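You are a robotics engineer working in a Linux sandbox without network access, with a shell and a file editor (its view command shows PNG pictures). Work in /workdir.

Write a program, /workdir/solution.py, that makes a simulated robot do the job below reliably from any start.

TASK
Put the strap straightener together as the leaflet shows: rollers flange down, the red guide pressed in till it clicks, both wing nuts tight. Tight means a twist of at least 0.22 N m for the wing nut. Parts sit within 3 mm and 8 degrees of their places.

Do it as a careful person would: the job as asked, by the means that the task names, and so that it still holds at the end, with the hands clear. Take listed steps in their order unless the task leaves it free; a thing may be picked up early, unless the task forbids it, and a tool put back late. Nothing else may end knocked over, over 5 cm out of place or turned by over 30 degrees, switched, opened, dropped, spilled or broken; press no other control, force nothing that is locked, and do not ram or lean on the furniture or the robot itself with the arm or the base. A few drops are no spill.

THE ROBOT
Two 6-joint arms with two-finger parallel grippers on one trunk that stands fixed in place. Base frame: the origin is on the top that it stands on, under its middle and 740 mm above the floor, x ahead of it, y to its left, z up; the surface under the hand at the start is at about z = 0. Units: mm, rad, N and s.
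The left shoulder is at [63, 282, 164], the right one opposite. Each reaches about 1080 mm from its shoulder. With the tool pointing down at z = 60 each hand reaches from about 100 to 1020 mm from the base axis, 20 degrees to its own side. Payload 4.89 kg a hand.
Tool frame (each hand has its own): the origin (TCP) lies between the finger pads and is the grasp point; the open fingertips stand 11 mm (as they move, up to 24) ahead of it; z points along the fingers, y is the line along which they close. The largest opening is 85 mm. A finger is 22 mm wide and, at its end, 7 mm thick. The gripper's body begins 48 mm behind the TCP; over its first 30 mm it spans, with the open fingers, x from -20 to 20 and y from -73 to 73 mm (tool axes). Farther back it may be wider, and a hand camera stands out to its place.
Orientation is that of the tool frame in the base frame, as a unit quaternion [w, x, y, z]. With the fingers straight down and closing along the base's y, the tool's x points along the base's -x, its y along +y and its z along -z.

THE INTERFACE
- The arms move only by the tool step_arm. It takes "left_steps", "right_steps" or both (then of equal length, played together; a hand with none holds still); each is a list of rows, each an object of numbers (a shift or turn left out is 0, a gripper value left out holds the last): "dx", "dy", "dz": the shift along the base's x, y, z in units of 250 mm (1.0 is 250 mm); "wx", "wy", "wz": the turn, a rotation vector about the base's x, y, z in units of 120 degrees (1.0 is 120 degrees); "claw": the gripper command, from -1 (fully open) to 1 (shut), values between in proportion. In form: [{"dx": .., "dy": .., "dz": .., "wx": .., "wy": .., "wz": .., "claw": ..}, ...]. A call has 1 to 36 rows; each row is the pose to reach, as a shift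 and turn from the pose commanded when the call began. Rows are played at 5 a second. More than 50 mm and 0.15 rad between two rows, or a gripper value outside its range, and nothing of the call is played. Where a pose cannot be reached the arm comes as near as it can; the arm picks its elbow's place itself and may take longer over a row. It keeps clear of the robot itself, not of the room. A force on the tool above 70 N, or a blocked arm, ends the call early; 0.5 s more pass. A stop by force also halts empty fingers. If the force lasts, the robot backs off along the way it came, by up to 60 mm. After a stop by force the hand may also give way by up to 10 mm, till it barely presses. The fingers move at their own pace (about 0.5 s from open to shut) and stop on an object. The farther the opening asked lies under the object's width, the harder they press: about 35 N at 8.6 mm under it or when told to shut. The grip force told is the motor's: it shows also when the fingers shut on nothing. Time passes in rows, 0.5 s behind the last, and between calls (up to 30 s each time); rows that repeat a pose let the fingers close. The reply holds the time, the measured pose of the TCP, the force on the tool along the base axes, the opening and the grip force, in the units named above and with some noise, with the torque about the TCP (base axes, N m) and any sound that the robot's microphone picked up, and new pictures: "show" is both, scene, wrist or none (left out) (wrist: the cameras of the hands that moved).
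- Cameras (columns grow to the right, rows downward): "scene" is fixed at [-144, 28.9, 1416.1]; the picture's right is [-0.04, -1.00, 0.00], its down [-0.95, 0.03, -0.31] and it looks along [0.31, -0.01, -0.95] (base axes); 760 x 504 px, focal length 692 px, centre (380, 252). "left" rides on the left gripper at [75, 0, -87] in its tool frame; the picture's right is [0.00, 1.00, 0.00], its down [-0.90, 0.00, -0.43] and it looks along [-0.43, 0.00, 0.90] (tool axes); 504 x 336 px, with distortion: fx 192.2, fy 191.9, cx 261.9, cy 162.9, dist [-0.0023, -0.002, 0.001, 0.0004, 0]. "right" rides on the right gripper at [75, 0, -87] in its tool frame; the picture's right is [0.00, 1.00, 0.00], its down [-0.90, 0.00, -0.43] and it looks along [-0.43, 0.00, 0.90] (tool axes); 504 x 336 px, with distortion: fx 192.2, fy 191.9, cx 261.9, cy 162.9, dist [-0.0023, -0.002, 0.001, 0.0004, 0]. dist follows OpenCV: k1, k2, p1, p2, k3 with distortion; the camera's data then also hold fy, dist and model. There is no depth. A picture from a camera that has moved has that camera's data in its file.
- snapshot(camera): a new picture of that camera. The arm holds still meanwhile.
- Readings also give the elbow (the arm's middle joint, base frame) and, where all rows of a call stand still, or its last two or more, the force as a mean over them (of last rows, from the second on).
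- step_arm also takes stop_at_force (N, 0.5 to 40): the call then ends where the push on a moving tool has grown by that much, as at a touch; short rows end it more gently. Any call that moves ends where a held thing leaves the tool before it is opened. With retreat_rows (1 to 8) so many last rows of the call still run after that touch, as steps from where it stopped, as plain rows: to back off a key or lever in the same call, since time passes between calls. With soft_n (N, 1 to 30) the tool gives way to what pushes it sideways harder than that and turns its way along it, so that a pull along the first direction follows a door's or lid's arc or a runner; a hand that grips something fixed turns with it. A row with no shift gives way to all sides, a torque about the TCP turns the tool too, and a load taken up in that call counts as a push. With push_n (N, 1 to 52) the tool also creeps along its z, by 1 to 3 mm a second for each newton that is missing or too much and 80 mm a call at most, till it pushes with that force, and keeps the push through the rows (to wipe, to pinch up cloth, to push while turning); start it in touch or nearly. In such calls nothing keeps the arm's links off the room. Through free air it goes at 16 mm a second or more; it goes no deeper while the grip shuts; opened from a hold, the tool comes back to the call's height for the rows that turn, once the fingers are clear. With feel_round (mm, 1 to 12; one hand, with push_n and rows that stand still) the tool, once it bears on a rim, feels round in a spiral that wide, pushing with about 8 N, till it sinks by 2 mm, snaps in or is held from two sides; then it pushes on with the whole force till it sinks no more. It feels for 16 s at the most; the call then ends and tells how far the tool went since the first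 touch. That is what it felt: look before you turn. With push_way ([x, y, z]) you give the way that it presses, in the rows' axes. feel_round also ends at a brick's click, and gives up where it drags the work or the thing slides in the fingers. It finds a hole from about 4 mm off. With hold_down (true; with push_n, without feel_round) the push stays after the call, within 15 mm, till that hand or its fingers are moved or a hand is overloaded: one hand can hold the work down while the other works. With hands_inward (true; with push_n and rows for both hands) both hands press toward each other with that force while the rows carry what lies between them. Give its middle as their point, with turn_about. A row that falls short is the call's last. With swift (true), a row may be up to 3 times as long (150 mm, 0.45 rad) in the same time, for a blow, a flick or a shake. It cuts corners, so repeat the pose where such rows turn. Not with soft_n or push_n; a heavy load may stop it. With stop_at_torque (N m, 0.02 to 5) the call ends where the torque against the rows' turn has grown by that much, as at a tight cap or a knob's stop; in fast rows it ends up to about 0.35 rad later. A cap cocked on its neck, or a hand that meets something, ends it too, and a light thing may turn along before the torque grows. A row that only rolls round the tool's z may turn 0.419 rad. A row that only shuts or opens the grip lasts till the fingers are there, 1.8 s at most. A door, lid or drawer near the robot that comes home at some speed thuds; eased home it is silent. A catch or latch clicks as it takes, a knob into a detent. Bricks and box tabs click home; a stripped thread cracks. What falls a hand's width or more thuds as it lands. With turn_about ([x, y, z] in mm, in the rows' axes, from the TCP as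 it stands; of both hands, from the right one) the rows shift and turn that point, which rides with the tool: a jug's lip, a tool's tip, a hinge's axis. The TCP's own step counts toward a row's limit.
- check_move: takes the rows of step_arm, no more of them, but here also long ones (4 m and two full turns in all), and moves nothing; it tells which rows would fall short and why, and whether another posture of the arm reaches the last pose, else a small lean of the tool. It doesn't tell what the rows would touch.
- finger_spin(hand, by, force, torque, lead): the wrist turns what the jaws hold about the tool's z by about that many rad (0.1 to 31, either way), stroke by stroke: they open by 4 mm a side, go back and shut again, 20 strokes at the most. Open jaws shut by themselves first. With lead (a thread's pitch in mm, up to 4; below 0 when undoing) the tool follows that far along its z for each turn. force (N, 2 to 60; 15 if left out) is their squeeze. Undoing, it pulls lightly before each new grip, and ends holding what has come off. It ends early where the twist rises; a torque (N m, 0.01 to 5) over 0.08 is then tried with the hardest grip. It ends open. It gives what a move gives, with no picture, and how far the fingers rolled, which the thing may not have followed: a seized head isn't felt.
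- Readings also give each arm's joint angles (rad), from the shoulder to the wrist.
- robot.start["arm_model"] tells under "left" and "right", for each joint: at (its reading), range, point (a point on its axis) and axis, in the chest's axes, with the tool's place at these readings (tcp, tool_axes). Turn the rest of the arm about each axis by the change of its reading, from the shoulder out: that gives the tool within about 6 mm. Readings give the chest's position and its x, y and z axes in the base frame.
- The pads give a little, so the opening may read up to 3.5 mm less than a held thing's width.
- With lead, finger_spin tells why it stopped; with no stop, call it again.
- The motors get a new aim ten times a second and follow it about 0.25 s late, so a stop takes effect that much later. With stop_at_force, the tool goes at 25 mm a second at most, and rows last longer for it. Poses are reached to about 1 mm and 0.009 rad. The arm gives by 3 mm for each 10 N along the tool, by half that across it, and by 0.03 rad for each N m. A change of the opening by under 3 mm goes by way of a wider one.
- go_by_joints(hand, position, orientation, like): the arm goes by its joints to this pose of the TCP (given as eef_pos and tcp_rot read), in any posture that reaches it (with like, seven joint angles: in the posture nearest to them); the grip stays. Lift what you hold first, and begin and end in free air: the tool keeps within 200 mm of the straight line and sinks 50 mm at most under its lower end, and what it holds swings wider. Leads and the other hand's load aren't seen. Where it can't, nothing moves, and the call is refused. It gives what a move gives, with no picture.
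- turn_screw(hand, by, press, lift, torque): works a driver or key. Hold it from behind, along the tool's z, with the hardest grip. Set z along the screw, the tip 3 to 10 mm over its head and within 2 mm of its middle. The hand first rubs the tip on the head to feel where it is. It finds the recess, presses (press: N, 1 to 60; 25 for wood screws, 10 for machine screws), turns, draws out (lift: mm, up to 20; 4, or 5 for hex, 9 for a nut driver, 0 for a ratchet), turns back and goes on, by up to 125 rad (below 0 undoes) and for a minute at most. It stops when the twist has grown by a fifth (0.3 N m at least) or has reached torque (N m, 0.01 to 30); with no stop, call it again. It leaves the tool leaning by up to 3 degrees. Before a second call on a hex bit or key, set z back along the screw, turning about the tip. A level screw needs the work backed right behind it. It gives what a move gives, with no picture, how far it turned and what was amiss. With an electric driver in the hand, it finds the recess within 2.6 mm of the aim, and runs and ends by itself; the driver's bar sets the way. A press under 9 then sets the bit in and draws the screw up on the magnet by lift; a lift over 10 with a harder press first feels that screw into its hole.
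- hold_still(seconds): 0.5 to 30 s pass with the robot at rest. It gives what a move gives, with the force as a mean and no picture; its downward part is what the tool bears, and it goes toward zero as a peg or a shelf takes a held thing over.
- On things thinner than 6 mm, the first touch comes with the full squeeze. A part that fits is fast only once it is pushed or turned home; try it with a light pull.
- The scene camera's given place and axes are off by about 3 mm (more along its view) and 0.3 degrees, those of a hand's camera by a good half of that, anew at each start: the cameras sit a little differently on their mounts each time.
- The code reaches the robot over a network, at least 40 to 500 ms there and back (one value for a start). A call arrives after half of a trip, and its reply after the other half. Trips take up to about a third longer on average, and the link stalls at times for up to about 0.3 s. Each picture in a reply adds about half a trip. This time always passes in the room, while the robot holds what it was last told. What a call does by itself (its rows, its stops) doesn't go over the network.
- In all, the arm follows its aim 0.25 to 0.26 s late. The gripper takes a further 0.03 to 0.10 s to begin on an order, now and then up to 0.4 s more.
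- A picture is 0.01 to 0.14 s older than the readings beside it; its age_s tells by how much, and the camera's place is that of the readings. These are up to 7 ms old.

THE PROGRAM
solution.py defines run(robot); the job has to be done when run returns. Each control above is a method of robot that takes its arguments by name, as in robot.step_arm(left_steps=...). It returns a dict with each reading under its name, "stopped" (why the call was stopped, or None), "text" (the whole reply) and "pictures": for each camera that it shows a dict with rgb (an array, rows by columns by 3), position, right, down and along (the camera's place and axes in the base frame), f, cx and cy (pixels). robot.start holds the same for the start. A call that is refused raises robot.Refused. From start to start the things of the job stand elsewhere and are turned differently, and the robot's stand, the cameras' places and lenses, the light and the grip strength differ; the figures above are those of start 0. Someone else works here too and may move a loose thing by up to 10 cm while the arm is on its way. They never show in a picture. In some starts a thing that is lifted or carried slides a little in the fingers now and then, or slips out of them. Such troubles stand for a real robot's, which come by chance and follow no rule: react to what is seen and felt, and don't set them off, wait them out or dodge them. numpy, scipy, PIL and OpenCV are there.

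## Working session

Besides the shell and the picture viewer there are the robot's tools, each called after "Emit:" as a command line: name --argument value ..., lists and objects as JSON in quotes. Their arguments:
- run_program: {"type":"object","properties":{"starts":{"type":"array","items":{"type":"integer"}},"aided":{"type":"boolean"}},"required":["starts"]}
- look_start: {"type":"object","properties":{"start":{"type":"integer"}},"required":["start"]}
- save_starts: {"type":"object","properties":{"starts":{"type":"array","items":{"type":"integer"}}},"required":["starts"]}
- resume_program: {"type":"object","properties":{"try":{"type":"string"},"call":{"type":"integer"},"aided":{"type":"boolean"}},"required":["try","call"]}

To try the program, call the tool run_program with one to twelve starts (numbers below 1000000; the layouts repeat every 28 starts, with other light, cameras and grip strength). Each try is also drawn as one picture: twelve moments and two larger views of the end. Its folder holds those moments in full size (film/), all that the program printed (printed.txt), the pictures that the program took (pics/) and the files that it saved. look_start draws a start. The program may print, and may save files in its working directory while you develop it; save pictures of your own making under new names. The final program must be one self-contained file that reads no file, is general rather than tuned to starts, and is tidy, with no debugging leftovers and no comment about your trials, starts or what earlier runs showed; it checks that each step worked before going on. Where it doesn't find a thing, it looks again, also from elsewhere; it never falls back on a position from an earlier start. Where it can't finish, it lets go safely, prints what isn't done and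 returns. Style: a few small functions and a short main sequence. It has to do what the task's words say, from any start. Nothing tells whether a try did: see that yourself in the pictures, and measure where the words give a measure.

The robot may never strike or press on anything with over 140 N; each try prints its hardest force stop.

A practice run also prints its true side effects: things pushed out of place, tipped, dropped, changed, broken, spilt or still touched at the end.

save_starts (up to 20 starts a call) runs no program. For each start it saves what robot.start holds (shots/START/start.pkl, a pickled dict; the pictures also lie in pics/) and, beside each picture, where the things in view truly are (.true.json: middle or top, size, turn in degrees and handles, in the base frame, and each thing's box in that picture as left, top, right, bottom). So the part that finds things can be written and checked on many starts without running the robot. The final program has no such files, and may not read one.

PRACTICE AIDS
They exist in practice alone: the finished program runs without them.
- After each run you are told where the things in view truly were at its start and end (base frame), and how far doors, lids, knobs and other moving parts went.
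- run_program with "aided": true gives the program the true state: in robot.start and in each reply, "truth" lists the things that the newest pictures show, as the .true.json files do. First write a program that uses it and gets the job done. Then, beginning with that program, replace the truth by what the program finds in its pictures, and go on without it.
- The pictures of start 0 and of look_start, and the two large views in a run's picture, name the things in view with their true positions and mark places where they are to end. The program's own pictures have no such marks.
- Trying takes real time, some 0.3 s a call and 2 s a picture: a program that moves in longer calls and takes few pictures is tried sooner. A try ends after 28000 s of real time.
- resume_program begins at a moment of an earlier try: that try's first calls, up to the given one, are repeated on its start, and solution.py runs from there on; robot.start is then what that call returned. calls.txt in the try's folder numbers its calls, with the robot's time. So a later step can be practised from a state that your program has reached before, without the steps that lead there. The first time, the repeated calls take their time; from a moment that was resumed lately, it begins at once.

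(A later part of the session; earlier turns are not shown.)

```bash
NM={'axle':'axle','roller':'roller','brass spacer':'spacer','strap guide':'guide','cover plate':'cover','wing nut':'wing nut'}
def desc(t): return '%s(%.0f,%.0f,%.0f)t%.0f %.2f'%(t.kind.name[:3],*t.pose[:3],np.degrees(t.pose[4]),t.score)
def report(things,T):
    out=[];used=set();sc=[]
    for n,c,yaw in T:
        m=[t for t in things if NM[n] in t.kind.name and np.linalg.norm(t.pose[:2]-c[:2])<10]
        if m:
            used.add(m[0]);sc.append(m[0].score)
            if m[0].pose[4] or abs(m[0].pose[2]-c[2])>2 or np.linalg.norm(m[0].pose[:2]-c[:2])>3 or m[0].score<.5: out.append('ODD '+desc(m[0]))
        else: out.append('MISS %s %s'%(n,c[:2]))
    print('  ',len(sc),'min %.2f'%min(sc),' | '.join(out),'FALSE',[desc(t) for t in things if t not in used])
def alltruth(S):
    T={}
    for d in S:
        for t in d['truth']:
            if t['name'] in NM and (t['centre'][2]<20 or t['centre'][2]==28) and not any(k[0]==t['name'] and np.linalg.norm(np.subtract(k[1],t['centre']))<8 for k in T): T[t['name'],tuple(t['centre'])]=t['yaw']
    return sorted((n,c,y) for (n,c),y in T.items())
M=pickle.load(open('mounts.pkl','rb'))
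if __name__=='__main__':
  for r in ds.runs(*sys.argv[1:]):
    D=ds.load(r);S=[d for d in D if d['tag']=='survey/look'];MOUNT[r,'left']=M[r][0];b=Thing(BASE,M[r][1])
    V=[mkview(d).without([Thing(POSTS,b.pose)]) for d in S if 190<d['reply']['left_eef_pos'][2]<300]
    t0=time.time();things=detect(PARTS,V);print(r,round(time.time()-t0,1),end='');report(things,[t for t in alltruth(D) if t[0]=='axle' or t[1][2]<20])
EOF
python3 t4.py 017 018 019
```

```text
017_start0 7.0   16 min 0.60  FALSE ['ora(385,-323,10)t0 0.91', 'spa(148,-156,11)t0 0.81', 'spa(89,-220,11)t0 0.82', 'ora(384,-322,10)t180 0.89', 'ora(384,-322,10)t180 0.89', 'ora(148,-238,10)t180 0.81', 'whi(551,156,10)t0 0.69', 'whi(409,147,10)t0 0.68', 'whi(409,147,10)t0 0.68', 'ora(383,-319,16)t95 0.74', 'ora(383,-319,16)t95 0.74', 'ora(383,-319,16)t95 0.74', 'ora(383,-319,16)t95 0.74', 'whi(117,24,10)t0 0.64', 'axl(201,139,28)t0 0.77', 'whi(410,146,10)t180 0.68', 'whi(410,146,10)t180 0.68', 'whi(410,146,10)t180 0.68', 'axl(200,169,28)t0 0.73', 'win(231,-255,10)t0 0.62', 'win(231,-255,10)t0 0.62', 'win(231,-255,10)t0 0.62', 'whi(550,156,10)t180 0.68', 'whi(550,156,10)t180 0.68', 'win(385,-223,10)t0 0.60', 'win(385,-223,10)t0 0.60', 'win(385,-223,10)t0 0.60', 'cov(369,-48,17)t0 0.56', 'gui(439,-68,16)t0 0.62', 'ora(151,-238,16)t95 0.67', 'ora(151,-238,16)t95 0.67', 'ora(150,-238,16)t95 0.66', 'whi(546,156,16)t95 0.64', 'whi(546,156,16)t95 0.64', 'whi(483,88,10)t0 0.69', 'axl(517,382,4)t90 0.68', 'axl(517,382,4)t90 0.68', 'whi(482,89,10)t180 0.75', 'ora(152,-237,16)t95 0.60', 'spa(87,-220,8)t90 0.61', 'spa(87,-220,8)t90 0.61', 'spa(87,-220,8)t90 0.60', 'spa(87,-220,8)t90 0.60', 'whi(119,25,10)t180 0.58', 'whi(119,25,10)t180 0.58', 'whi(546,158,16)t95 0.57', 'whi(546,158,16)t95 0.57', 'gui(442,-68,16)t180 0.60', 'gui(443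,-69,16)t180 0.59', 'whi(408,151,16)t95 0.54', 'whi(408,151,16)t95 0.54', 'whi(408,151,16)t95 0.54', 'win(479,91,8)t90 0.65', 'axl(207,263,55)t0 0.71', 'whi(408,152,16)t95 0.52', 'whi(410,146,16)t95 0.51', 'whi(410,146,16)t95 0.51', 'axl(208,210,55)t0 0.70', 'cov(368,-30,17)t0 0.41', 'cov(368,-30,17)t0 0.41', 'gui(445,-73,11)t90 0.52', 'gui(445,-73,11)t90 0.52', 'win(-98,-309,8)t90 0.52', 'win(-97,-309,8)t90 0.51', 'axl(208,237,55)t0 0.63', 'whi(121,23,16)t95 0.46', 'spa(145,-159,8)t90 0.47', 'spa(145,-159,8)t90 0.47', 'spa(285,-422,29)t0 0.47', 'spa(285,-422,29)t0 0.47', 'whi(121,28,16)t95 0.44', 'whi(120,27,16)t95 0.44', 'whi(479,89,16)t95 0.45', 'whi(478,89,16)t95 0.45', 'spa(234,-422,29)t0 0.45', 'spa(234,-423,29)t0 0.45', 'whi(124,21,16)t95 0.43', 'win(-74,-303,26)t90 0.48', 'win(-74,-302,26)t90 0.48', 'spa(390,-575,8)t90 0.48', 'spa(390,-575,8)t90 0.48', 'cov(374,-53,3)t0 0.35', 'spa(285,-426,26)t90 0.46', 'spa(285,-426,26)t90 0.46', 'spa(285,-425,26)t90 0.46', 'spa(285,-425,26)t90 0.46', 'axl(210,164,55)t0 0.43', 'spa(234,-425,26)t90 0.45', 'spa(234,-425,26)t90 0.45', 'spa(236,-425,26)t90 0.44', 'spa(236,-425,26)t90 0.44', 'win(546,374,10)t0 0.37', 'win(734,388,10)t0 0.61', 'spa(285,-401,56)t0 0.35', 'cov(369,-32,3)t0 0.29', 'axl(399,-234,4)t90 0.35', 'axl(399,-234,4)t90 0.35', 'axl(399,-234,4)t90 0.34', 'axl(399,-234,4)t90 0.34', 'axl(392,-228,4)t90 0.31', 'axl(392,-228,4)t90 0.31', 'axl(231,-257,4)t90 0.27', 'axl(231,-257,4)t90 0.27', 'axl(232,-259,4)t90 0.27', 'axl(232,-259,4)t90 0.27']
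018_start15 7.3   16 min 0.59  FALSE ['ora(258,404,10)t0 0.90', 'ora(258,404,10)t0 0.90', 'spa(435,337,11)t0 0.84', 'spa(379,287,11)t0 0.83', 'gui(270,245,16)t0 0.76', 'gui(270,245,16)t0 0.76', 'gui(270,245,16)t0 0.76', 'ora(259,405,10)t180 0.81', 'ora(259,404,10)t180 0.81', 'ora(259,405,10)t180 0.81', 'ora(13,299,10)t180 0.84', 'whi(366,809,10)t0 0.68', 'whi(367,809,10)t0 0.68', 'ora(19,301,16)t95 0.81', 'axl(81,771,28)t0 0.80', 'ora(17,300,16)t95 0.80', 'gui(268,240,16)t180 0.76', 'gui(268,240,16)t180 0.76', 'gui(268,240,16)t180 0.76', 'gui(268,240,16)t180 0.76', 'whi(182,851,10)t0 0.65', 'gui(267,235,11)t90 0.74', 'gui(267,235,11)t90 0.74', 'gui(267,235,11)t90 0.74', 'gui(267,234,11)t90 0.74', 'win(181,613,10)t0 0.61', 'win(181,613,10)t0 0.61', 'win(181,613,10)t0 0.61', 'win(253,328,10)t0 0.63', 'whi(147,933,10)t0 0.59', 'whi(365,816,16)t95 0.66', 'whi(365,816,16)t95 0.66', 'whi(365,816,16)t95 0.66', 'whi(364,816,16)t95 0.66', 'whi(184,850,10)t180 0.65', 'whi(184,850,10)t180 0.65', 'spa(379,284,8)t90 0.68', 'spa(379,284,8)t90 0.68', 'ora(258,409,16)t95 0.62', 'ora(259,408,16)t95 0.62', 'ora(259,408,16)t95 0.62', 'ora(259,408,16)t95 0.62', 'axl(111,742,55)t0 0.78', 'whi(366,810,10)t180 0.61', 'axl(118,716,55)t0 0.79', 'whi(366,810,10)t180 0.61', 'whi(366,810,10)t180 0.61', 'axl(134,665,55)t0 0.82', 'spa(436,335,8)t90 0.63', 'spa(436,335,8)t90 0.63', 'axl(126,690,55)t0 0.79', 'whi(148,931,10)t180 0.60', 'whi(147,932,10)t180 0.60', 'axl(516,979,4)t90 0.65', 'axl(516,979,4)t90 0.65', 'axl(-98,870,4)t90 0.70', 'axl(-98,870,4)t90 0.70', 'gui(272,252,34)t180 0.62', 'gui(272,251,34)t180 0.62', 'axl(76,1161,4)t90 0.68', 'axl(76,1161,4)t90 0.68', 'whi(186,853,16)t95 0.56', 'whi(185,854,16)t95 0.56', 'whi(186,852,16)t95 0.55', 'gui(272,252,29)t90 0.60', 'gui(271,252,29)t90 0.60',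 'whi(184,850,16)t95 0.54', 'whi(150,936,16)t95 0.50', 'whi(147,931,16)t95 0.50', 'whi(147,931,16)t95 0.50', 'whi(149,936,16)t95 0.50', 'whi(79,1170,16)t95 0.59', 'cov(396,484,3)t0 0.41', 'win(-98,1005,8)t90 0.50', 'win(-98,1006,8)t90 0.49', 'axl(549,987,4)t90 0.53', 'whi(364,806,16)t95 0.44', 'win(-96,554,8)t90 0.52', 'win(-96,555,8)t90 0.52', 'win(-91,859,10)t0 0.41', 'spa(389,31,8)t90 0.50', 'spa(389,31,8)t90 0.50', 'win(-73,565,26)t90 0.49', 'win(-73,565,26)t90 0.49', 'win(-94,867,8)t90 0.43', 'spa(284,180,29)t0 0.41', 'spa(233,178,29)t0 0.39', 'win(78,1166,8)t90 0.42', 'axl(249,325,4)t90 0.36', 'axl(249,325,4)t90 0.36', 'win(-38,580,52)t90 0.43', 'win(-39,580,52)t90 0.42', 'win(-95,868,8)t90 0.37', 'spa(284,175,26)t90 0.40', 'spa(284,175,26)t90 0.40', 'spa(233,175,26)t90 0.39', 'spa(233,175,26)t90 0.39', 'axl(-77,560,22)t90 0.38', 'axl(-77,560,22)t90 0.38', 'axl(-43,573,49)t90 0.40', 'axl(-43,573,49)t90 0.40', 'axl(-99,549,4)t90 0.38', 'axl(-99,549,4)t90 0.38', 'axl(179,607,4)t90 0.22', 'axl(179,607,4)t90 0.22', 'axl(179,607,4)t90 0.22', 'axl(179,607,4)t90 0.22']
018_start23 7.1   16 min 0.58  FALSE ['cov(405,-31,17)t0 0.91', 'ora(124,-187,10)t0 0.88', 'ora(168,-329,10)t0 0.89', 'spa(477,-204,11)t0 0.87', 'spa(334,-254,11)t0 0.84', 'whi(472,122,10)t0 0.81', 'spa(334,-254,11)t0 0.84', 'whi(473,122,10)t0 0.81', 'win(415,-258,10)t0 0.82', 'whi(9,205,10)t0 0.76', 'win(189,-238,10)t0 0.75', 'win(190,-238,10)t0 0.75', 'win(190,-238,10)t0 0.75', 'win(190,-238,10)t0 0.75', 'ora(169,-328,10)t180 0.84', 'ora(170,-328,10)t180 0.84', 'ora(126,-187,10)t180 0.79', 'ora(126,-187,10)t180 0.78', 'axl(209,151,28)t0 0.80', 'whi(472,122,10)t180 0.74', 'whi(471,122,10)t180 0.74', 'whi(472,122,10)t180 0.74', 'axl(213,181,28)t0 0.74', 'whi(119,54,16)t95 0.74', 'whi(119,54,16)t95 0.74', 'whi(117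,53,10)t180 0.72', 'spa(335,-256,8)t90 0.70', 'spa(335,-256,8)t90 0.70', 'spa(335,-256,8)t90 0.70', 'spa(335,-256,8)t90 0.70', 'ora(170,-326,16)t95 0.69', 'ora(171,-326,16)t95 0.69', 'cov(411,-15,17)t0 0.55', 'whi(11,205,10)t180 0.66', 'cov(410,-34,3)t0 0.59', 'cov(411,-16,17)t0 0.55', 'ora(128,-187,16)t95 0.65', 'ora(128,-187,16)t95 0.65', 'ora(128,-185,16)t95 0.64', 'ora(128,-185,16)t95 0.64', 'whi(471,121,16)t95 0.63', 'whi(470,122,16)t95 0.62', 'whi(15,207,16)t95 0.62', 'whi(15,207,16)t95 0.62', 'axl(518,382,4)t90 0.68', 'axl(518,382,4)t90 0.68', 'gui(81,-85,16)t0 0.58', 'spa(479,-204,8)t90 0.63', 'spa(479,-204,8)t90 0.63', 'gui(76,-86,16)t180 0.61', 'gui(76,-86,16)t180 0.61', 'spa(479,-206,8)t90 0.58', 'spa(479,-206,8)t90 0.58', 'whi(16,203,16)t95 0.56', 'whi(-122,-364,34)t95 0.67', 'whi(466,127,16)t95 0.51', 'gui(71,-89,11)t90 0.54', 'gui(71,-89,11)t90 0.54', 'whi(470,124,16)t95 0.48', 'axl(221,193,55)t0 0.66', 'axl(232,272,55)t0 0.61', 'cov(416,-21,3)t0 0.42', 'cov(416,-20,3)t0 0.41', 'axl(228,246,55)t0 0.61', 'win(471,129,8)t90 0.44', 'axl(225,220,55)t0 0.60', 'win(471,129,8)t90 0.44', 'whi(470,126,16)t95 0.44', 'win(465,122,8)t90 0.44', 'spa(390,-574,8)t90 0.47', 'spa(390,-574,8)t90 0.47', 'spa(234,-422,29)t0 0.40', 'spa(285,-421,29)t0 0.39', 'axl(-49,-94,49)t90 0.42', 'axl(-49,-94,49)t90 0.42', 'axl(431,-268,4)t90 0.38', 'axl(431,-268,4)t90 0.38', 'axl(429,-268,4)t90 0.37', 'axl(429,-268,4)t90 0.37', 'axl(239,-107,28)t0 0.69', 'spa(235,-425,26)t90 0.39', 'spa(235,-425,26)t90 0.39', 'axl(221,175,55)t0 0.35', 'win(467,119,8)t90 0.32', 'win(11,198,8)t90 0.31', 'axl(184,-243,4)t90 0.31', 'axl(184,-243,4)t90 0.31', 'axl(185,-243,4)t90 0.31', 'axl(185,-243,4)t90 0.31', 'spa(287,-418,26)t90 0.31', 'spa(287,-418,26)t90 0.31']
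018_start3 7.6   15 min 0.58  FALSE ['ora(340,-213,10)t0 0.91', 'ora(340,-213,10)t0 0.91', 'spa(113,-24,11)t0 0.86', 'spa(405,-321,11)t0 0.85', 'whi(447,253,10)t0 0.78', 'whi(464,59,10)t0 0.77', 'ora(339,-213,10)t180 0.84', 'ora(339,-213,10)t180 0.84', 'ora(340,-213,10)t180 0.84', 'ora(37,-82,10)t180 0.84', 'cov(371,-30,17)t0 0.66', 'whi(52,105,10)t0 0.69', 'gui(186,-317,16)t0 0.70', 'gui(186,-317,16)t0 0.70', 'gui(186,-318,16)t0 0.70', 'gui(186,-317,16)t0 0.70', 'whi(446,254,10)t180 0.77', 'whi(446,253,10)t180 0.77', 'axl(321,267,28)t0 0.83', 'axl(334,209,28)t0 0.86', 'ora(42,-82,16)t95 0.77', 'ora(40,-81,16)t95 0.76', 'axl(313,295,28)t0 0.80', 'axl(307,324,28)t0 0.77', 'axl(327,238,28)t0 0.82', 'whi(461,59,10)t180 0.74', 'whi(462,59,10)t180 0.74', 'win(115,-164,10)t0 0.62', 'win(115,-165,10)t0 0.62', 'cov(-126,-399,21)t0 0.64', 'whi(460,59,16)t95 0.69', 'ora(339,-209,16)t95 0.65', 'ora(339,-209,16)t95 0.65', 'ora(339,-209,16)t95 0.65', 'whi(460,59,16)t95 0.68', 'ora(339,-209,16)t95 0.65', 'gui(183,-321,16)t180 0.68', 'gui(183,-321,16)t180 0.68', 'gui(183,-321,16)t180 0.68', 'gui(183,-321,16)t180 0.68', 'spa(406,-323,8)t90 0.69', 'spa(406,-323,8)t90 0.69', 'spa(406,-323,8)t90 0.68', 'spa(406,-323,8)t90 0.68', 'whi(446,254,16)t95 0.65', 'whi(446,253,16)t95 0.65', 'whi(446,253,16)t95 0.64', 'axl(517,381,4)t90 0.70', 'axl(517,381,4)t90 0.70', 'whi(57,105,16)t95 0.64', 'whi(57,105,16)t95 0.64', 'whi(53,104,10)t180 0.64', 'cov(-106,-393,35)t0 0.62', 'whi(53,105,10)t180 0.63', 'cov(376,-33,3)t0 0.55', 'cov(374,-12,17)t0 0.51', 'cov(374,-12,17)t0 0.51', 'gui(180,-326,11)t90 0.62', 'gui(181,-327,11)t90 0.61', 'cov(374,-12,17)t0 0.49', 'gui(180,-326,11)t90 0.61', 'whi(444,256,16)t95 0.59', 'cov(-116,-384,35)t0 0.55', 'gui(185,-318,11)t90 0.56', 'spa(111,-25,8)t90 0.53', 'spa(111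,-25,8)t90 0.53', 'win(462,66,8)t90 0.50', 'win(461,66,8)t90 0.50', 'axl(382,50,4)t90 0.75', 'axl(382,50,4)t90 0.75', 'whi(458,66,16)t95 0.50', 'whi(60,111,16)t95 0.47', 'whi(457,65,16)t95 0.47', 'cov(379,-17,3)t0 0.40', 'cov(379,-18,3)t0 0.40', 'cov(379,-17,3)t0 0.40', 'spa(234,-422,29)t0 0.45', 'spa(234,-422,29)t0 0.45', 'win(56,112,8)t90 0.43', 'spa(284,-421,29)t0 0.44', 'spa(283,-422,29)t0 0.44', 'win(-77,-183,26)t90 0.46', 'win(-78,-183,26)t90 0.46', 'spa(233,-425,26)t90 0.45', 'spa(233,-425,26)t90 0.45', 'spa(233,-425,26)t90 0.45', 'spa(233,-425,26)t90 0.45', 'win(52,112,8)t90 0.38', 'win(-42,-170,52)t90 0.42', 'win(-42,-170,52)t90 0.42', 'spa(390,-575,8)t90 0.44', 'spa(390,-575,8)t90 0.44', 'spa(284,-424,26)t90 0.42', 'spa(284,-424,26)t90 0.42', 'spa(284,-426,26)t90 0.42', 'spa(284,-426,26)t90 0.42', 'spa(237,-403,56)t0 0.37', 'spa(286,-392,56)t0 0.36', 'spa(285,-393,53)t90 0.36', 'spa(285,-393,53)t90 0.36', 'spa(239,-406,53)t90 0.35', 'spa(239,-406,53)t90 0.35', 'axl(108,-167,4)t90 0.28', 'axl(108,-167,4)t90 0.28', 'axl(-22,-222,4)t90 0.26', 'axl(-22,-222,4)t90 0.26', 'win(364,57,10)t0 0.48']
018_start9 6.9   16 min 0.60  FALSE ['ora(281,9,10)t0 0.92', 'ora(281,9,10)t0 0.92', 'ora(180,-243,10)t0 0.92', 'ora(180,-244,10)t0 0.92', 'spa(242,-238,11)t0 0.87', 'spa(242,-238,11)t0 0.87', 'spa(357,-198,11)t0 0.84', 'spa(357,-198,11)t0 0.84', 'whi(323,140,10)t0 0.76', 'whi(323,140,10)t0 0.76', 'gui(296,-259,16)t0 0.76', 'gui(295,-259,16)t0 0.75', 'gui(295,-260,16)t0 0.75', 'ora(181,-243,10)t180 0.83', 'ora(181,-243,10)t180 0.83', 'ora(181,-242,10)t180 0.83', 'gui(296,-260,16)t0 0.74', 'whi(264,320,10)t0 0.72', 'whi(323,140,10)t180 0.78', 'whi(323,140,10)t180 0.78', 'whi(323,140,10)t180 0.78', 'axl(186,144,28)t0 0.83', 'whi(265,319,10)t180 0.75', 'whi(179,362,10)t0 0.66',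 'whi(265,320,10)t180 0.75', 'axl(185,173,28)t0 0.76', 'ora(281,7,10)t180 0.72', 'ora(281,8,10)t180 0.71', 'ora(281,8,10)t180 0.71', 'gui(296,-261,16)t180 0.73', 'gui(296,-261,16)t180 0.72', 'gui(296,-262,16)t180 0.72', 'gui(296,-261,16)t180 0.72', 'cov(375,-28,17)t0 0.58', 'spa(241,-241,8)t90 0.70', 'spa(241,-241,8)t90 0.70', 'spa(241,-241,8)t90 0.70', 'spa(241,-241,8)t90 0.70', 'cov(376,-43,17)t0 0.54', 'cov(376,-43,17)t0 0.54', 'cov(376,-41,17)t0 0.54', 'cov(376,-46,17)t0 0.54', 'axl(516,381,4)t90 0.70', 'axl(516,381,4)t90 0.70', 'spa(358,-200,8)t90 0.64', 'spa(358,-200,8)t90 0.64', 'spa(358,-200,8)t90 0.64', 'spa(358,-200,8)t90 0.64', 'whi(323,145,16)t95 0.62', 'ora(282,12,16)t95 0.61', 'whi(323,145,16)t95 0.62', 'ora(281,12,16)t95 0.61', 'whi(323,145,16)t95 0.61', 'whi(324,145,16)t95 0.61', 'ora(281,12,16)t95 0.61', 'whi(180,363,10)t180 0.61', 'whi(180,363,10)t180 0.61', 'ora(182,-242,16)t95 0.60', 'axl(197,142,55)t0 0.72', 'whi(266,323,16)t95 0.55', 'whi(266,324,16)t95 0.55', 'ora(183,-239,16)t95 0.54', 'ora(182,-238,16)t95 0.54', 'whi(184,367,16)t95 0.53', 'whi(184,367,16)t95 0.53', 'gui(295,-265,16)t180 0.53', 'gui(295,-264,16)t180 0.53', 'cov(380,-66,3)t0 0.46', 'gui(295,-271,7)t90 0.55', 'axl(194,240,55)t0 0.67', 'whi(179,363,16)t95 0.50', 'whi(179,363,16)t95 0.49', 'axl(194,214,55)t0 0.67', 'gui(296,-270,7)t90 0.53', 'axl(486,69,4)t90 0.55', 'gui(296,-270,7)t90 0.53', 'gui(296,-269,7)t90 0.52', 'axl(545,389,4)t90 0.62', 'axl(545,389,4)t90 0.62', 'win(-103,-189,8)t90 0.50', 'cov(379,-47,3)t0 0.42', 'win(-103,-189,8)t90 0.50', 'cov(379,-48,3)t0 0.42', 'axl(-59,-106,49)t90 0.57', 'axl(-59,-106,49)t90 0.57', 'axl(192,267,55)t0 0.59', 'win(-103,-308,8)t90 0.46', 'gui(295,-265,11)t90 0.44', 'win(-79,-180,26)t90 0.48', 'win(-79,-180,26)t90 0.48', 'axl(11,-242,4)t90 0.47',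 'axl(11,-242,4)t90 0.47', 'gui(297,-264,11)t90 0.41', 'spa(389,-575,8)t90 0.49', 'spa(389,-575,8)t90 0.49', 'axl(-84,-100,22)t90 0.44', 'axl(-84,-100,22)t90 0.44', 'axl(-108,-103,4)t90 0.46', 'axl(-108,-103,4)t90 0.46', 'spa(233,-423,29)t0 0.40', 'spa(284,-421,29)t0 0.39', 'win(-43,-167,52)t90 0.42', 'win(-43,-167,52)t90 0.42', 'win(-43,-293,52)t90 0.39', 'win(-43,-297,52)t90 0.39', 'spa(234,-425,26)t90 0.39', 'spa(234,-425,26)t90 0.39', 'spa(284,-425,26)t90 0.37', 'spa(284,-425,26)t90 0.37', 'spa(239,-403,56)t0 0.31', 'axl(24,-159,4)t90 0.27', 'axl(24,-159,4)t90 0.27']
019_start1 7.7   16 min 0.66  FALSE ['ora(383,-393,10)t0 0.90', 'ora(284,-329,10)t0 0.88', 'spa(241,-240,11)t0 0.88', 'spa(241,-240,11)t0 0.87', 'spa(270,61,11)t0 0.86', 'spa(270,60,11)t0 0.86', 'ora(285,-327,10)t180 0.88', 'ora(285,-327,10)t180 0.88', 'ora(383,-391,10)t180 0.87', 'ora(383,-391,10)t180 0.86', 'win(379,-303,10)t0 0.76', 'gui(338,-243,16)t0 0.73', 'gui(338,-243,16)t0 0.73', 'gui(338,-242,16)t0 0.73', 'gui(338,-242,16)t0 0.73', 'gui(338,-242,16)t0 0.73', 'whi(242,243,10)t0 0.72', 'whi(473,242,10)t0 0.73', 'whi(293,318,10)t0 0.70', 'ora(382,-389,16)t95 0.80', 'ora(382,-389,16)t95 0.80', 'ora(382,-389,16)t95 0.79', 'ora(382,-389,16)t95 0.79', 'axl(81,126,28)t0 0.81', 'axl(82,156,28)t0 0.78', 'whi(244,244,10)t180 0.76', 'whi(243,243,10)t180 0.76', 'ora(284,-324,16)t95 0.75', 'ora(285,-324,16)t95 0.75', 'win(92,-187,10)t0 0.66', 'win(92,-187,10)t0 0.66', 'whi(293,317,10)t180 0.73', 'whi(293,317,10)t180 0.73', 'spa(269,57,8)t90 0.68', 'spa(269,57,8)t90 0.68', 'spa(269,57,8)t90 0.68', 'spa(269,57,8)t90 0.68', 'cov(405,-60,17)t0 0.55', 'whi(471,241,10)t180 0.67', 'whi(473,241,10)t180 0.67', 'cov(405,-48,17)t0 0.55', 'spa(241,-243,8)t90 0.64', 'spa(241,-243,8)t90 0.64', 'spa(240,-242,8)t90 0.64', 'spa(240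,-242,8)t90 0.64', 'gui(340,-243,16)t180 0.63', 'gui(340,-243,16)t180 0.63', 'gui(340,-243,16)t180 0.62', 'gui(339,-243,16)t180 0.62', 'gui(339,-244,16)t180 0.62', 'axl(104,169,55)t0 0.84', 'cov(402,1,17)t0 0.51', 'whi(470,242,16)t95 0.63', 'whi(470,242,16)t95 0.63', 'axl(107,249,55)t0 0.78', 'axl(-115,-259,22)t90 0.84', 'axl(-115,-259,22)t90 0.84', 'whi(244,246,16)t95 0.61', 'gui(339,-244,16)t180 0.61', 'axl(106,222,55)t0 0.79', 'whi(244,246,16)t95 0.61', 'axl(105,195,55)t0 0.79', 'whi(415,38,10)t0 0.62', 'cov(402,-4,17)t0 0.46', 'cov(408,-42,3)t0 0.47', 'whi(294,319,16)t95 0.51', 'whi(293,319,16)t95 0.51', 'whi(415,47,16)t95 0.62', 'whi(668,429,16)t95 0.55', 'gui(341,-249,11)t90 0.47', 'gui(341,-249,11)t90 0.47', 'gui(341,-249,11)t90 0.47', 'whi(466,248,16)t95 0.48', 'gui(341,-248,11)t90 0.47', 'win(-99,-211,8)t90 0.50', 'whi(415,39,10)t180 0.58', 'whi(416,48,16)t95 0.58', 'win(-99,-211,8)t90 0.50', 'win(470,249,8)t90 0.46', 'win(-98,-334,8)t90 0.46', 'win(-98,-335,8)t90 0.46', 'win(475,248,8)t90 0.42', 'win(-75,-202,26)t90 0.47', 'win(-75,-202,26)t90 0.47', 'spa(388,-570,8)t90 0.48', 'spa(388,-570,8)t90 0.48', 'gui(341,-254,7)t90 0.41', 'spa(285,-421,29)t0 0.39', 'spa(285,-421,29)t0 0.39', 'win(-74,-328,26)t90 0.42', 'spa(234,-423,29)t0 0.37', 'win(-74,-328,26)t90 0.42', 'win(-39,-190,52)t90 0.42', 'win(-39,-190,52)t90 0.42', 'win(-92,237,10)t0 0.53', 'spa(236,-419,29)t0 0.35', 'spa(235,-426,26)t90 0.40', 'spa(235,-426,26)t90 0.40', 'spa(235,-425,26)t90 0.39', 'spa(235,-425,26)t90 0.39', 'win(-80,-234,55)t0 0.51', 'axl(-81,-122,22)t90 0.39', 'axl(-81,-122,22)t90 0.39', 'spa(285,-424,26)t90 0.39', 'spa(285,-424,26)t90 0.39', 'axl(-47,-120,49)t90 0.40', 'axl(-47,-120,49)t90 0.40', 'win(-37,-321,52)t90 0.37', 'spa(286,-420,26)t90 0.38', 'spa(286,-420,26)t90 0.38', 'spa(238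,-406,56)t0 0.31', 'axl(387,-308,4)t90 0.26', 'axl(387,-308,4)t90 0.26', 'axl(387,-308,4)t90 0.25', 'axl(387,-308,4)t90 0.25']
< truncated lines 7-14 >
...0 0.85', 'spa(329,-193,11)t0 0.81', 'spa(329,-193,11)t0 0.81', 'whi(387,136,10)t0 0.78', 'whi(387,136,10)t0 0.78', 'whi(454,210,10)t0 0.74', 'whi(454,210,10)t0 0.74', 'ora(424,-279,10)t180 0.86', 'ora(58,-86,10)t180 0.87', 'ora(61,-85,16)t95 0.85', 'ora(61,-85,16)t95 0.85', 'whi(387,135,10)t180 0.76', 'whi(387,135,10)t180 0.76', 'whi(386,135,10)t180 0.76', 'axl(76,196,28)t0 0.78', 'whi(210,198,10)t0 0.65', 'ora(423,-278,16)t95 0.74', 'ora(423,-278,16)t95 0.74', 'whi(453,211,10)t180 0.70', 'whi(453,211,10)t180 0.70', 'whi(453,211,10)t180 0.70', 'whi(451,213,16)t95 0.71', 'axl(70,167,28)t0 0.75', 'whi(451,216,16)t95 0.67', 'cov(389,-6,17)t0 0.55', 'whi(211,197,10)t180 0.65', 'whi(211,197,10)t180 0.64', 'cov(385,-20,17)t0 0.52', 'cov(384,-21,17)t0 0.52', 'cov(385,-21,17)t0 0.52', 'cov(384,-21,17)t0 0.52', 'axl(93,165,55)t0 0.76', 'spa(330,-196,8)t90 0.63', 'spa(330,-196,8)t90 0.63', 'spa(330,-195,8)t90 0.62', 'spa(330,-195,8)t90 0.62', 'spa(185,-233,8)t90 0.62', 'spa(185,-233,8)t90 0.62', 'spa(185,-233,8)t90 0.62', 'spa(185,-233,8)t90 0.62', 'gui(155,-151,16)t0 0.54', 'gui(155,-151,16)t0 0.53', 'gui(156,-151,16)t0 0.53', 'whi(450,213,16)t95 0.59', 'axl(117,288,55)t0 0.78', 'whi(450,213,16)t95 0.59', 'whi(450,213,16)t95 0.59', 'whi(450,214,16)t95 0.59', 'axl(104,236,55)t0 0.81', 'whi(385,140,16)t95 0.59', 'whi(385,140,16)t95 0.59', 'whi(385,139,16)t95 0.59', 'axl(110,262,55)t0 0.79', 'whi(385,139,16)t95 0.59', 'whi(385,139,16)t95 0.59', 'whi(386,140,16)t95 0.58', 'cov(391,-2,17)t0 0.48', 'gui(154,-152,16)t180 0.52', 'gui(154,-152,16)t180 0.52', 'whi(213,203,16)t95 0.51', 'whi(212,201,16)t95 0.51', 'gui(154,-152,16)t180 0.51',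 'whi(-113,-60,10)t0 0.56', 'gui(154,-152,16)t180 0.50', 'cov(388,-28,3)t0 0.43', 'whi(209,197,16)t95 0.46', 'whi(211,197,16)t95 0.46', 'cov(392,-17,3)t0 0.41', 'cov(393,-14,3)t0 0.41', 'axl(758,357,4)t90 0.60', 'axl(-84,-71,22)t90 0.51', 'axl(-84,-71,22)t90 0.51', 'axl(-50,-68,49)t90 0.53', 'axl(-50,-68,49)t90 0.53', 'whi(-105,-60,16)t95 0.53', 'axl(99,212,55)t0 0.55', 'axl(99,191,55)t0 0.46', 'spa(233,-371,29)t0 0.43', 'spa(233,-371,29)t0 0.43', 'axl(-105,-72,4)t90 0.52', 'axl(-105,-72,4)t90 0.52', 'spa(283,-372,29)t0 0.42', 'spa(283,-372,29)t0 0.41', 'win(219,196,8)t90 0.39', 'win(218,198,8)t90 0.38', 'spa(390,-526,8)t90 0.44', 'spa(390,-526,8)t90 0.44', 'spa(233,-375,26)t90 0.41', 'spa(233,-375,26)t90 0.41', 'spa(283,-375,26)t90 0.40', 'spa(283,-375,26)t90 0.40', 'spa(282,-375,26)t90 0.40', 'spa(282,-375,26)t90 0.40', 'spa(283,-343,56)t0 0.35', 'gui(156,-151,11)t90 0.34', 'gui(155,-152,11)t90 0.33', 'win(-40,-265,52)t90 0.35', 'spa(283,-345,53)t90 0.34', 'spa(283,-345,53)t90 0.34', 'win(776,308,10)t0 0.38']
019_start6 7.0   15 min 0.69  FALSE ['ora(405,-223,10)t0 0.90', 'ora(405,-223,10)t0 0.90', 'ora(459,-42,10)t0 0.90', 'spa(258,-210,11)t0 0.86', 'spa(258,-210,11)t0 0.86', 'whi(355,246,10)t0 0.79', 'whi(454,43,10)t0 0.77', 'ora(404,-222,10)t180 0.83', 'ora(404,-222,10)t180 0.83', 'ora(404,-223,10)t180 0.83', 'win(161,-61,10)t0 0.74', 'win(161,-61,10)t0 0.74', 'ora(457,-42,10)t180 0.82', 'ora(457,-42,10)t180 0.82', 'gui(293,-299,16)t0 0.74', 'gui(293,-298,16)t0 0.74', 'gui(292,-298,16)t0 0.74', 'gui(293,-298,16)t0 0.74', 'win(171,-157,10)t0 0.71', 'win(172,-157,10)t0 0.71', 'whi(354,246,10)t180 0.77', 'whi(354,247,10)t180 0.77', 'whi(452,44,10)t180 0.77', 'whi(452,44,10)t180 0.77', 'axl(279,205,28)t0 0.84', 'axl(205,300,28)t0 0.77', 'axl(260,229,28)t0 0.80', 'axl(242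,252,28)t0 0.79', 'gui(293,-302,16)t180 0.72', 'gui(293,-302,16)t180 0.72', 'gui(293,-302,16)t180 0.72', 'gui(293,-302,16)t180 0.72', 'whi(122,75,10)t180 0.70', 'ora(456,-42,16)t95 0.66', 'ora(456,-42,16)t95 0.66', 'whi(451,44,16)t95 0.69', 'whi(451,44,16)t95 0.69', 'cov(378,-5,17)t0 0.55', 'spa(257,-213,8)t90 0.66', 'spa(257,-213,8)t90 0.66', 'spa(257,-213,8)t90 0.65', 'spa(257,-213,8)t90 0.65', 'ora(455,-39,16)t95 0.64', 'ora(403,-219,16)t95 0.63', 'ora(455,-39,16)t95 0.64', 'cov(619,113,3)t0 0.59', 'ora(403,-219,16)t95 0.63', 'ora(403,-219,16)t95 0.63', 'ora(403,-219,16)t95 0.63', 'whi(122,75,16)t95 0.67', 'cov(378,-22,17)t0 0.52', 'cov(378,-20,17)t0 0.52', 'cov(378,-20,17)t0 0.52', 'whi(123,75,16)t95 0.66', 'spa(118,-269,8)t90 0.69', 'spa(118,-269,8)t90 0.69', 'cov(619,113,3)t0 0.57', 'gui(294,-308,11)t90 0.62', 'whi(354,249,16)t95 0.61', 'whi(355,249,16)t95 0.61', 'gui(295,-308,11)t90 0.62', 'whi(355,246,16)t95 0.61', 'whi(355,246,16)t95 0.60', 'axl(231,277,55)t0 0.71', 'axl(214,298,55)t0 0.67', 'cov(609,117,17)t0 0.41', 'cov(383,-24,3)t0 0.41', 'cov(383,-25,3)t0 0.41', 'cov(383,-24,3)t0 0.41', 'cov(383,-23,3)t0 0.41', 'win(454,52,8)t90 0.47', 'win(-100,-195,8)t90 0.48', 'win(-100,-195,8)t90 0.48', 'axl(246,255,55)t0 0.54', 'win(463,45,8)t90 0.45', 'whi(448,51,16)t95 0.44', 'win(-77,-187,26)t90 0.48', 'win(-77,-187,26)t90 0.48', 'spa(284,-423,29)t0 0.42', 'spa(283,-421,29)t0 0.42', 'axl(-82,-106,22)t90 0.45', 'axl(-82,-106,22)t90 0.45', 'spa(234,-422,29)t0 0.41', 'spa(234,-423,29)t0 0.41', 'win(-77,-312,26)t90 0.45', 'whi(452,50,16)t95 0.41', 'win(-77,-312,26)t90 0.45', 'axl(-51,-197,55)t0 0.71', 'axl(-105,-109,4)t90 0.46', 'axl(-105,-109,4)t90 0.46', 'spa(390,-577,8)t90 0.46', 'spa(390,-577,8)t90 0.46', 'win(-41,-173,52)t90 0.42', 'win(-41,-174,52)t90 0.42', 'spa(284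,-425,26)t90 0.42', 'spa(284,-425,26)t90 0.42', 'axl(155,-65,4)t90 0.39', 'axl(155,-65,4)t90 0.39', 'win(-41,-305,52)t90 0.39', 'win(-42,-304,52)t90 0.39', 'spa(233,-425,26)t90 0.41', 'spa(233,-425,26)t90 0.41', 'spa(233,-425,26)t90 0.40', 'spa(233,-425,26)t90 0.40', 'spa(283,-425,26)t90 0.40', 'spa(283,-425,26)t90 0.40', 'axl(-48,-103,49)t90 0.41', 'axl(-48,-103,49)t90 0.41', 'spa(283,-392,56)t0 0.34', 'spa(239,-392,56)t0 0.31', 'win(-105,-102,8)t90 0.36', 'spa(285,-394,53)t90 0.32', 'spa(285,-394,53)t90 0.32', 'spa(239,-394,53)t90 0.31', 'spa(239,-394,53)t90 0.31', 'axl(168,-153,4)t90 0.15', 'axl(168,-153,4)t90 0.15']
019_start7 7.6   16 min 0.63  FALSE ['ora(386,-167,10)t0 0.88', 'ora(386,-167,10)t0 0.88', 'spa(81,-14,11)t0 0.80', 'ora(385,-167,10)t180 0.84', 'ora(385,-167,10)t180 0.84', 'ora(385,-167,10)t180 0.84', 'spa(79,29,11)t0 0.77', 'whi(430,277,10)t0 0.74', 'whi(358,234,10)t0 0.71', 'whi(358,234,10)t0 0.71', 'gui(298,-179,16)t0 0.72', 'gui(298,-180,16)t0 0.72', 'gui(298,-179,16)t0 0.72', 'gui(298,-179,16)t0 0.71', 'gui(298,-179,16)t0 0.71', 'whi(139,80,10)t0 0.70', 'win(233,-246,10)t0 0.71', 'win(233,-246,10)t0 0.71', 'ora(114,-76,10)t180 0.79', 'cov(-124,-343,21)t0 0.71', 'cov(-124,-343,21)t0 0.71', 'axl(205,187,28)t0 0.81', 'cov(370,22,17)t0 0.63', 'whi(429,278,10)t180 0.75', 'whi(429,278,10)t180 0.75', 'axl(200,216,28)t0 0.77', 'ora(116,-75,16)t95 0.76', 'ora(116,-75,16)t95 0.76', 'spa(79,-14,8)t90 0.73', 'spa(79,-14,8)t90 0.73', 'spa(79,-15,8)t90 0.73', 'spa(79,-15,8)t90 0.73', 'whi(359,234,10)t180 0.68', 'whi(359,234,10)t180 0.68', 'whi(359,234,10)t180 0.68', 'whi(357,240,16)t95 0.70', 'whi(357,240,16)t95 0.70', 'cov(-112,-330,35)t0 0.71', 'cov(-104,-336,35)t0 0.68', 'gui(298,-181,16)t180 0.69', 'gui(298,-181,16)t180 0.69', 'gui(298,-181,16)t180 0.69', 'gui(298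,-181,16)t180 0.69', 'gui(298,-181,16)t180 0.69', 'gui(298,-181,16)t180 0.68', 'whi(141,84,16)t95 0.69', 'whi(141,84,16)t95 0.69', 'ora(384,-164,16)t95 0.63', 'ora(384,-164,16)t95 0.63', 'ora(384,-164,16)t95 0.63', 'ora(384,-164,16)t95 0.63', 'axl(375,102,4)t90 0.86', 'axl(375,102,4)t90 0.86', 'whi(429,278,16)t95 0.64', 'whi(429,278,16)t95 0.64', 'whi(428,281,16)t95 0.61', 'whi(428,281,16)t95 0.61', 'axl(517,430,4)t90 0.67', 'axl(517,430,4)t90 0.67', 'whi(141,80,10)t180 0.60', 'whi(141,80,10)t180 0.60', 'gui(298,-184,11)t90 0.59', 'spa(77,29,8)t90 0.60', 'spa(77,29,8)t90 0.60', 'gui(297,-186,11)t90 0.59', 'gui(297,-186,11)t90 0.59', 'gui(296,-189,11)t90 0.59', 'cov(371,53,17)t0 0.48', 'spa(77,27,8)t90 0.58', 'spa(77,27,8)t90 0.58', 'axl(204,257,55)t0 0.78', 'whi(358,239,16)t95 0.55', 'whi(358,239,16)t95 0.55', 'cov(374,19,3)t0 0.49', 'axl(199,283,55)t0 0.72', 'cov(370,6,17)t0 0.45', 'cov(371,39,17)t0 0.45', 'axl(194,309,55)t0 0.69', 'whi(388,90,10)t0 0.66', 'cov(593,163,3)t0 0.47', 'whi(140,84,16)t95 0.51', 'cov(593,163,3)t0 0.45', 'axl(55,-353,4)t90 0.61', 'win(-100,-141,8)t90 0.53', 'win(-100,-142,8)t90 0.53', 'whi(359,235,16)t95 0.48', 'whi(359,236,16)t95 0.48', 'win(54,-352,8)t90 0.57', 'win(62,-353,8)t90 0.56', 'win(-101,-258,8)t90 0.49', 'win(-100,-260,8)t90 0.48', 'spa(283,-373,29)t0 0.47', 'cov(373,18,3)t0 0.41', 'whi(387,103,16)t95 0.48', 'spa(283,-373,29)t0 0.47', 'whi(390,90,10)t180 0.66', 'win(-76,-132,26)t90 0.49', 'win(-76,-132,26)t90 0.48', 'win(-77,-254,26)t90 0.48', 'spa(232,-373,29)t0 0.43', 'win(-77,-254,26)t90 0.47', 'spa(232,-373,29)t0 0.43', 'whi(387,103,16)t95 0.44', 'whi(59,-348,16)t95 0.49', 'whi(61,-348,16)t95 0.49', 'whi(54,-356,10)t180 0.49', 'spa(283,-376,26)t90 0.46', 'spa(283,-376,26)t90 0.46', 'spa(283,-341,56)t0 0.40', 'cov(374,38,3)t0 0.35',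 'spa(283,-376,26)t90 0.45', 'spa(283,-376,26)t90 0.45', 'spa(389,-526,8)t90 0.47', 'spa(389,-526,8)t90 0.47', 'whi(45,-360,10)t0 0.42', 'axl(231,-253,4)t90 0.41', 'axl(231,-253,4)t90 0.41', 'axl(231,-253,4)t90 0.41', 'axl(231,-253,4)t90 0.41', 'win(138,74,8)t90 0.38', 'win(137,74,8)t90 0.38', 'spa(232,-376,26)t90 0.44', 'spa(232,-376,26)t90 0.44', 'spa(239,-340,56)t0 0.36', 'win(-41,-248,52)t90 0.39', 'spa(283,-343,53)t90 0.40', 'spa(283,-343,53)t90 0.40', 'axl(452,-48,4)t90 0.37', 'axl(452,-48,4)t90 0.37', 'axl(210,232,55)t0 0.37', 'gui(297,-191,7)t90 0.34', 'gui(299,-191,7)t90 0.33', 'spa(237,-343,53)t90 0.35', 'spa(237,-343,53)t90 0.35']
019_start8 7.0   15 min 0.65  FALSE ['ora(114,-185,10)t0 0.94', 'ora(428,-174,10)t0 0.85', 'spa(357,-189,11)t0 0.83', 'spa(357,-189,11)t0 0.83', 'spa(51,-71,11)t0 0.83', 'whi(364,129,10)t0 0.78', 'whi(364,129,10)t0 0.78', 'ora(116,-185,10)t180 0.82', 'ora(116,-185,10)t180 0.82', 'win(166,-259,10)t0 0.73', 'win(166,-259,10)t0 0.73', 'win(166,-259,10)t0 0.73', 'ora(427,-174,10)t180 0.77', 'ora(427,-174,10)t180 0.77', 'whi(364,128,10)t180 0.76', 'whi(364,128,10)t180 0.76', 'whi(364,128,10)t180 0.76', 'win(356,-301,10)t0 0.70', 'win(356,-301,10)t0 0.70', 'gui(151,-65,16)t0 0.68', 'gui(151,-65,16)t0 0.68', 'gui(151,-65,16)t0 0.68', 'gui(151,-65,16)t0 0.68', 'whi(123,41,16)t95 0.77', 'whi(123,41,16)t95 0.76', 'whi(122,40,10)t180 0.76', 'axl(251,261,28)t0 0.78', 'cov(-123,-406,21)t0 0.64', 'axl(266,287,28)t0 0.74', 'ora(118,-186,16)t95 0.69', 'ora(118,-186,16)t95 0.68', 'spa(48,-72,8)t90 0.70', 'spa(48,-72,8)t90 0.70', 'spa(48,-72,8)t90 0.70', 'spa(48,-72,8)t90 0.70', 'cov(374,-47,17)t0 0.55', 'cov(375,-35,17)t0 0.55', 'cov(-103,-399,35)t0 0.64', 'axl(237,234,28)t0 0.74', 'ora(118,-183,16)t95 0.63', 'ora(118,-183,16)t95 0.63', 'gui(148,-65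,16)t180 0.64', 'gui(147,-65,16)t180 0.63', 'gui(148,-66,16)t180 0.63', 'cov(-85,-393,48)t0 0.61', 'ora(425,-175,16)t95 0.61', 'ora(426,-175,16)t95 0.60', 'cov(381,-27,3)t0 0.54', 'cov(378,-5,17)t0 0.50', 'whi(363,132,16)t95 0.59', 'cov(378,-3,17)t0 0.50', 'whi(69,246,10)t180 0.61', 'ora(425,-171,16)t95 0.59', 'whi(363,132,16)t95 0.58', 'whi(363,134,16)t95 0.58', 'whi(363,133,16)t95 0.58', 'ora(425,-171,16)t95 0.59', 'whi(72,247,16)t95 0.60', 'cov(-92,-386,48)t0 0.58', 'cov(-110,-393,35)t0 0.58', 'gui(147,-71,11)t90 0.59', 'whi(72,246,16)t95 0.60', 'gui(147,-71,11)t90 0.59', 'spa(357,-192,8)t90 0.57', 'spa(357,-192,8)t90 0.57', 'spa(357,-191,8)t90 0.57', 'spa(357,-191,8)t90 0.57', 'cov(-66,-385,62)t0 0.56', 'cov(-66,-385,62)t0 0.56', 'axl(-98,250,4)t90 0.70', 'axl(-98,250,4)t90 0.70', 'cov(382,-21,3)t0 0.48', 'axl(-97,-132,22)t90 0.60', 'axl(-97,-132,22)t90 0.60', 'axl(217,191,55)t0 0.67', 'gui(147,-71,11)t90 0.50', 'gui(147,-70,11)t90 0.49', 'whi(-102,250,16)t95 0.62', 'axl(-87,-220,28)t0 0.72', 'win(-90,237,10)t0 0.45', 'win(-98,-201,8)t90 0.49', 'win(-99,-201,8)t90 0.49', 'win(-99,247,8)t90 0.51', 'axl(242,238,55)t0 0.52', 'spa(389,-573,8)t90 0.50', 'spa(389,-573,8)t90 0.50', 'win(57,249,8)t90 0.43', 'axl(230,215,55)t0 0.56', 'win(57,249,8)t90 0.43', 'win(-75,-192,26)t90 0.45', 'win(-75,-192,26)t90 0.45', 'axl(361,-308,4)t90 0.42', 'axl(361,-308,4)t90 0.42', 'whi(401,50,10)t180 0.48', 'axl(361,-308,4)t90 0.42', 'axl(361,-308,4)t90 0.42', 'win(-101,-324,8)t90 0.41', 'axl(256,262,55)t0 0.43', 'gui(145,-71,7)t90 0.39', 'gui(145,-71,7)t90 0.39', 'win(-39,-180,52)t90 0.40', 'axl(268,285,55)t0 0.40', 'spa(284,-422,29)t0 0.36', 'win(-41,-313,52)t90 0.37', 'win(-42,-314,52)t90 0.37', 'spa(282,-413,29)t0 0.33', 'axl(154,-262,4)t90 0.35', 'axl(154,-262,4)t90 0.35', 'win(-122,-239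,28)t0 0.49', 'spa(282,-417,26)t90 0.35', 'spa(282,-417,26)t90 0.35', 'spa(283,-392,56)t0 0.30', 'spa(283,-395,53)t90 0.29', 'spa(283,-395,53)t90 0.29']
```

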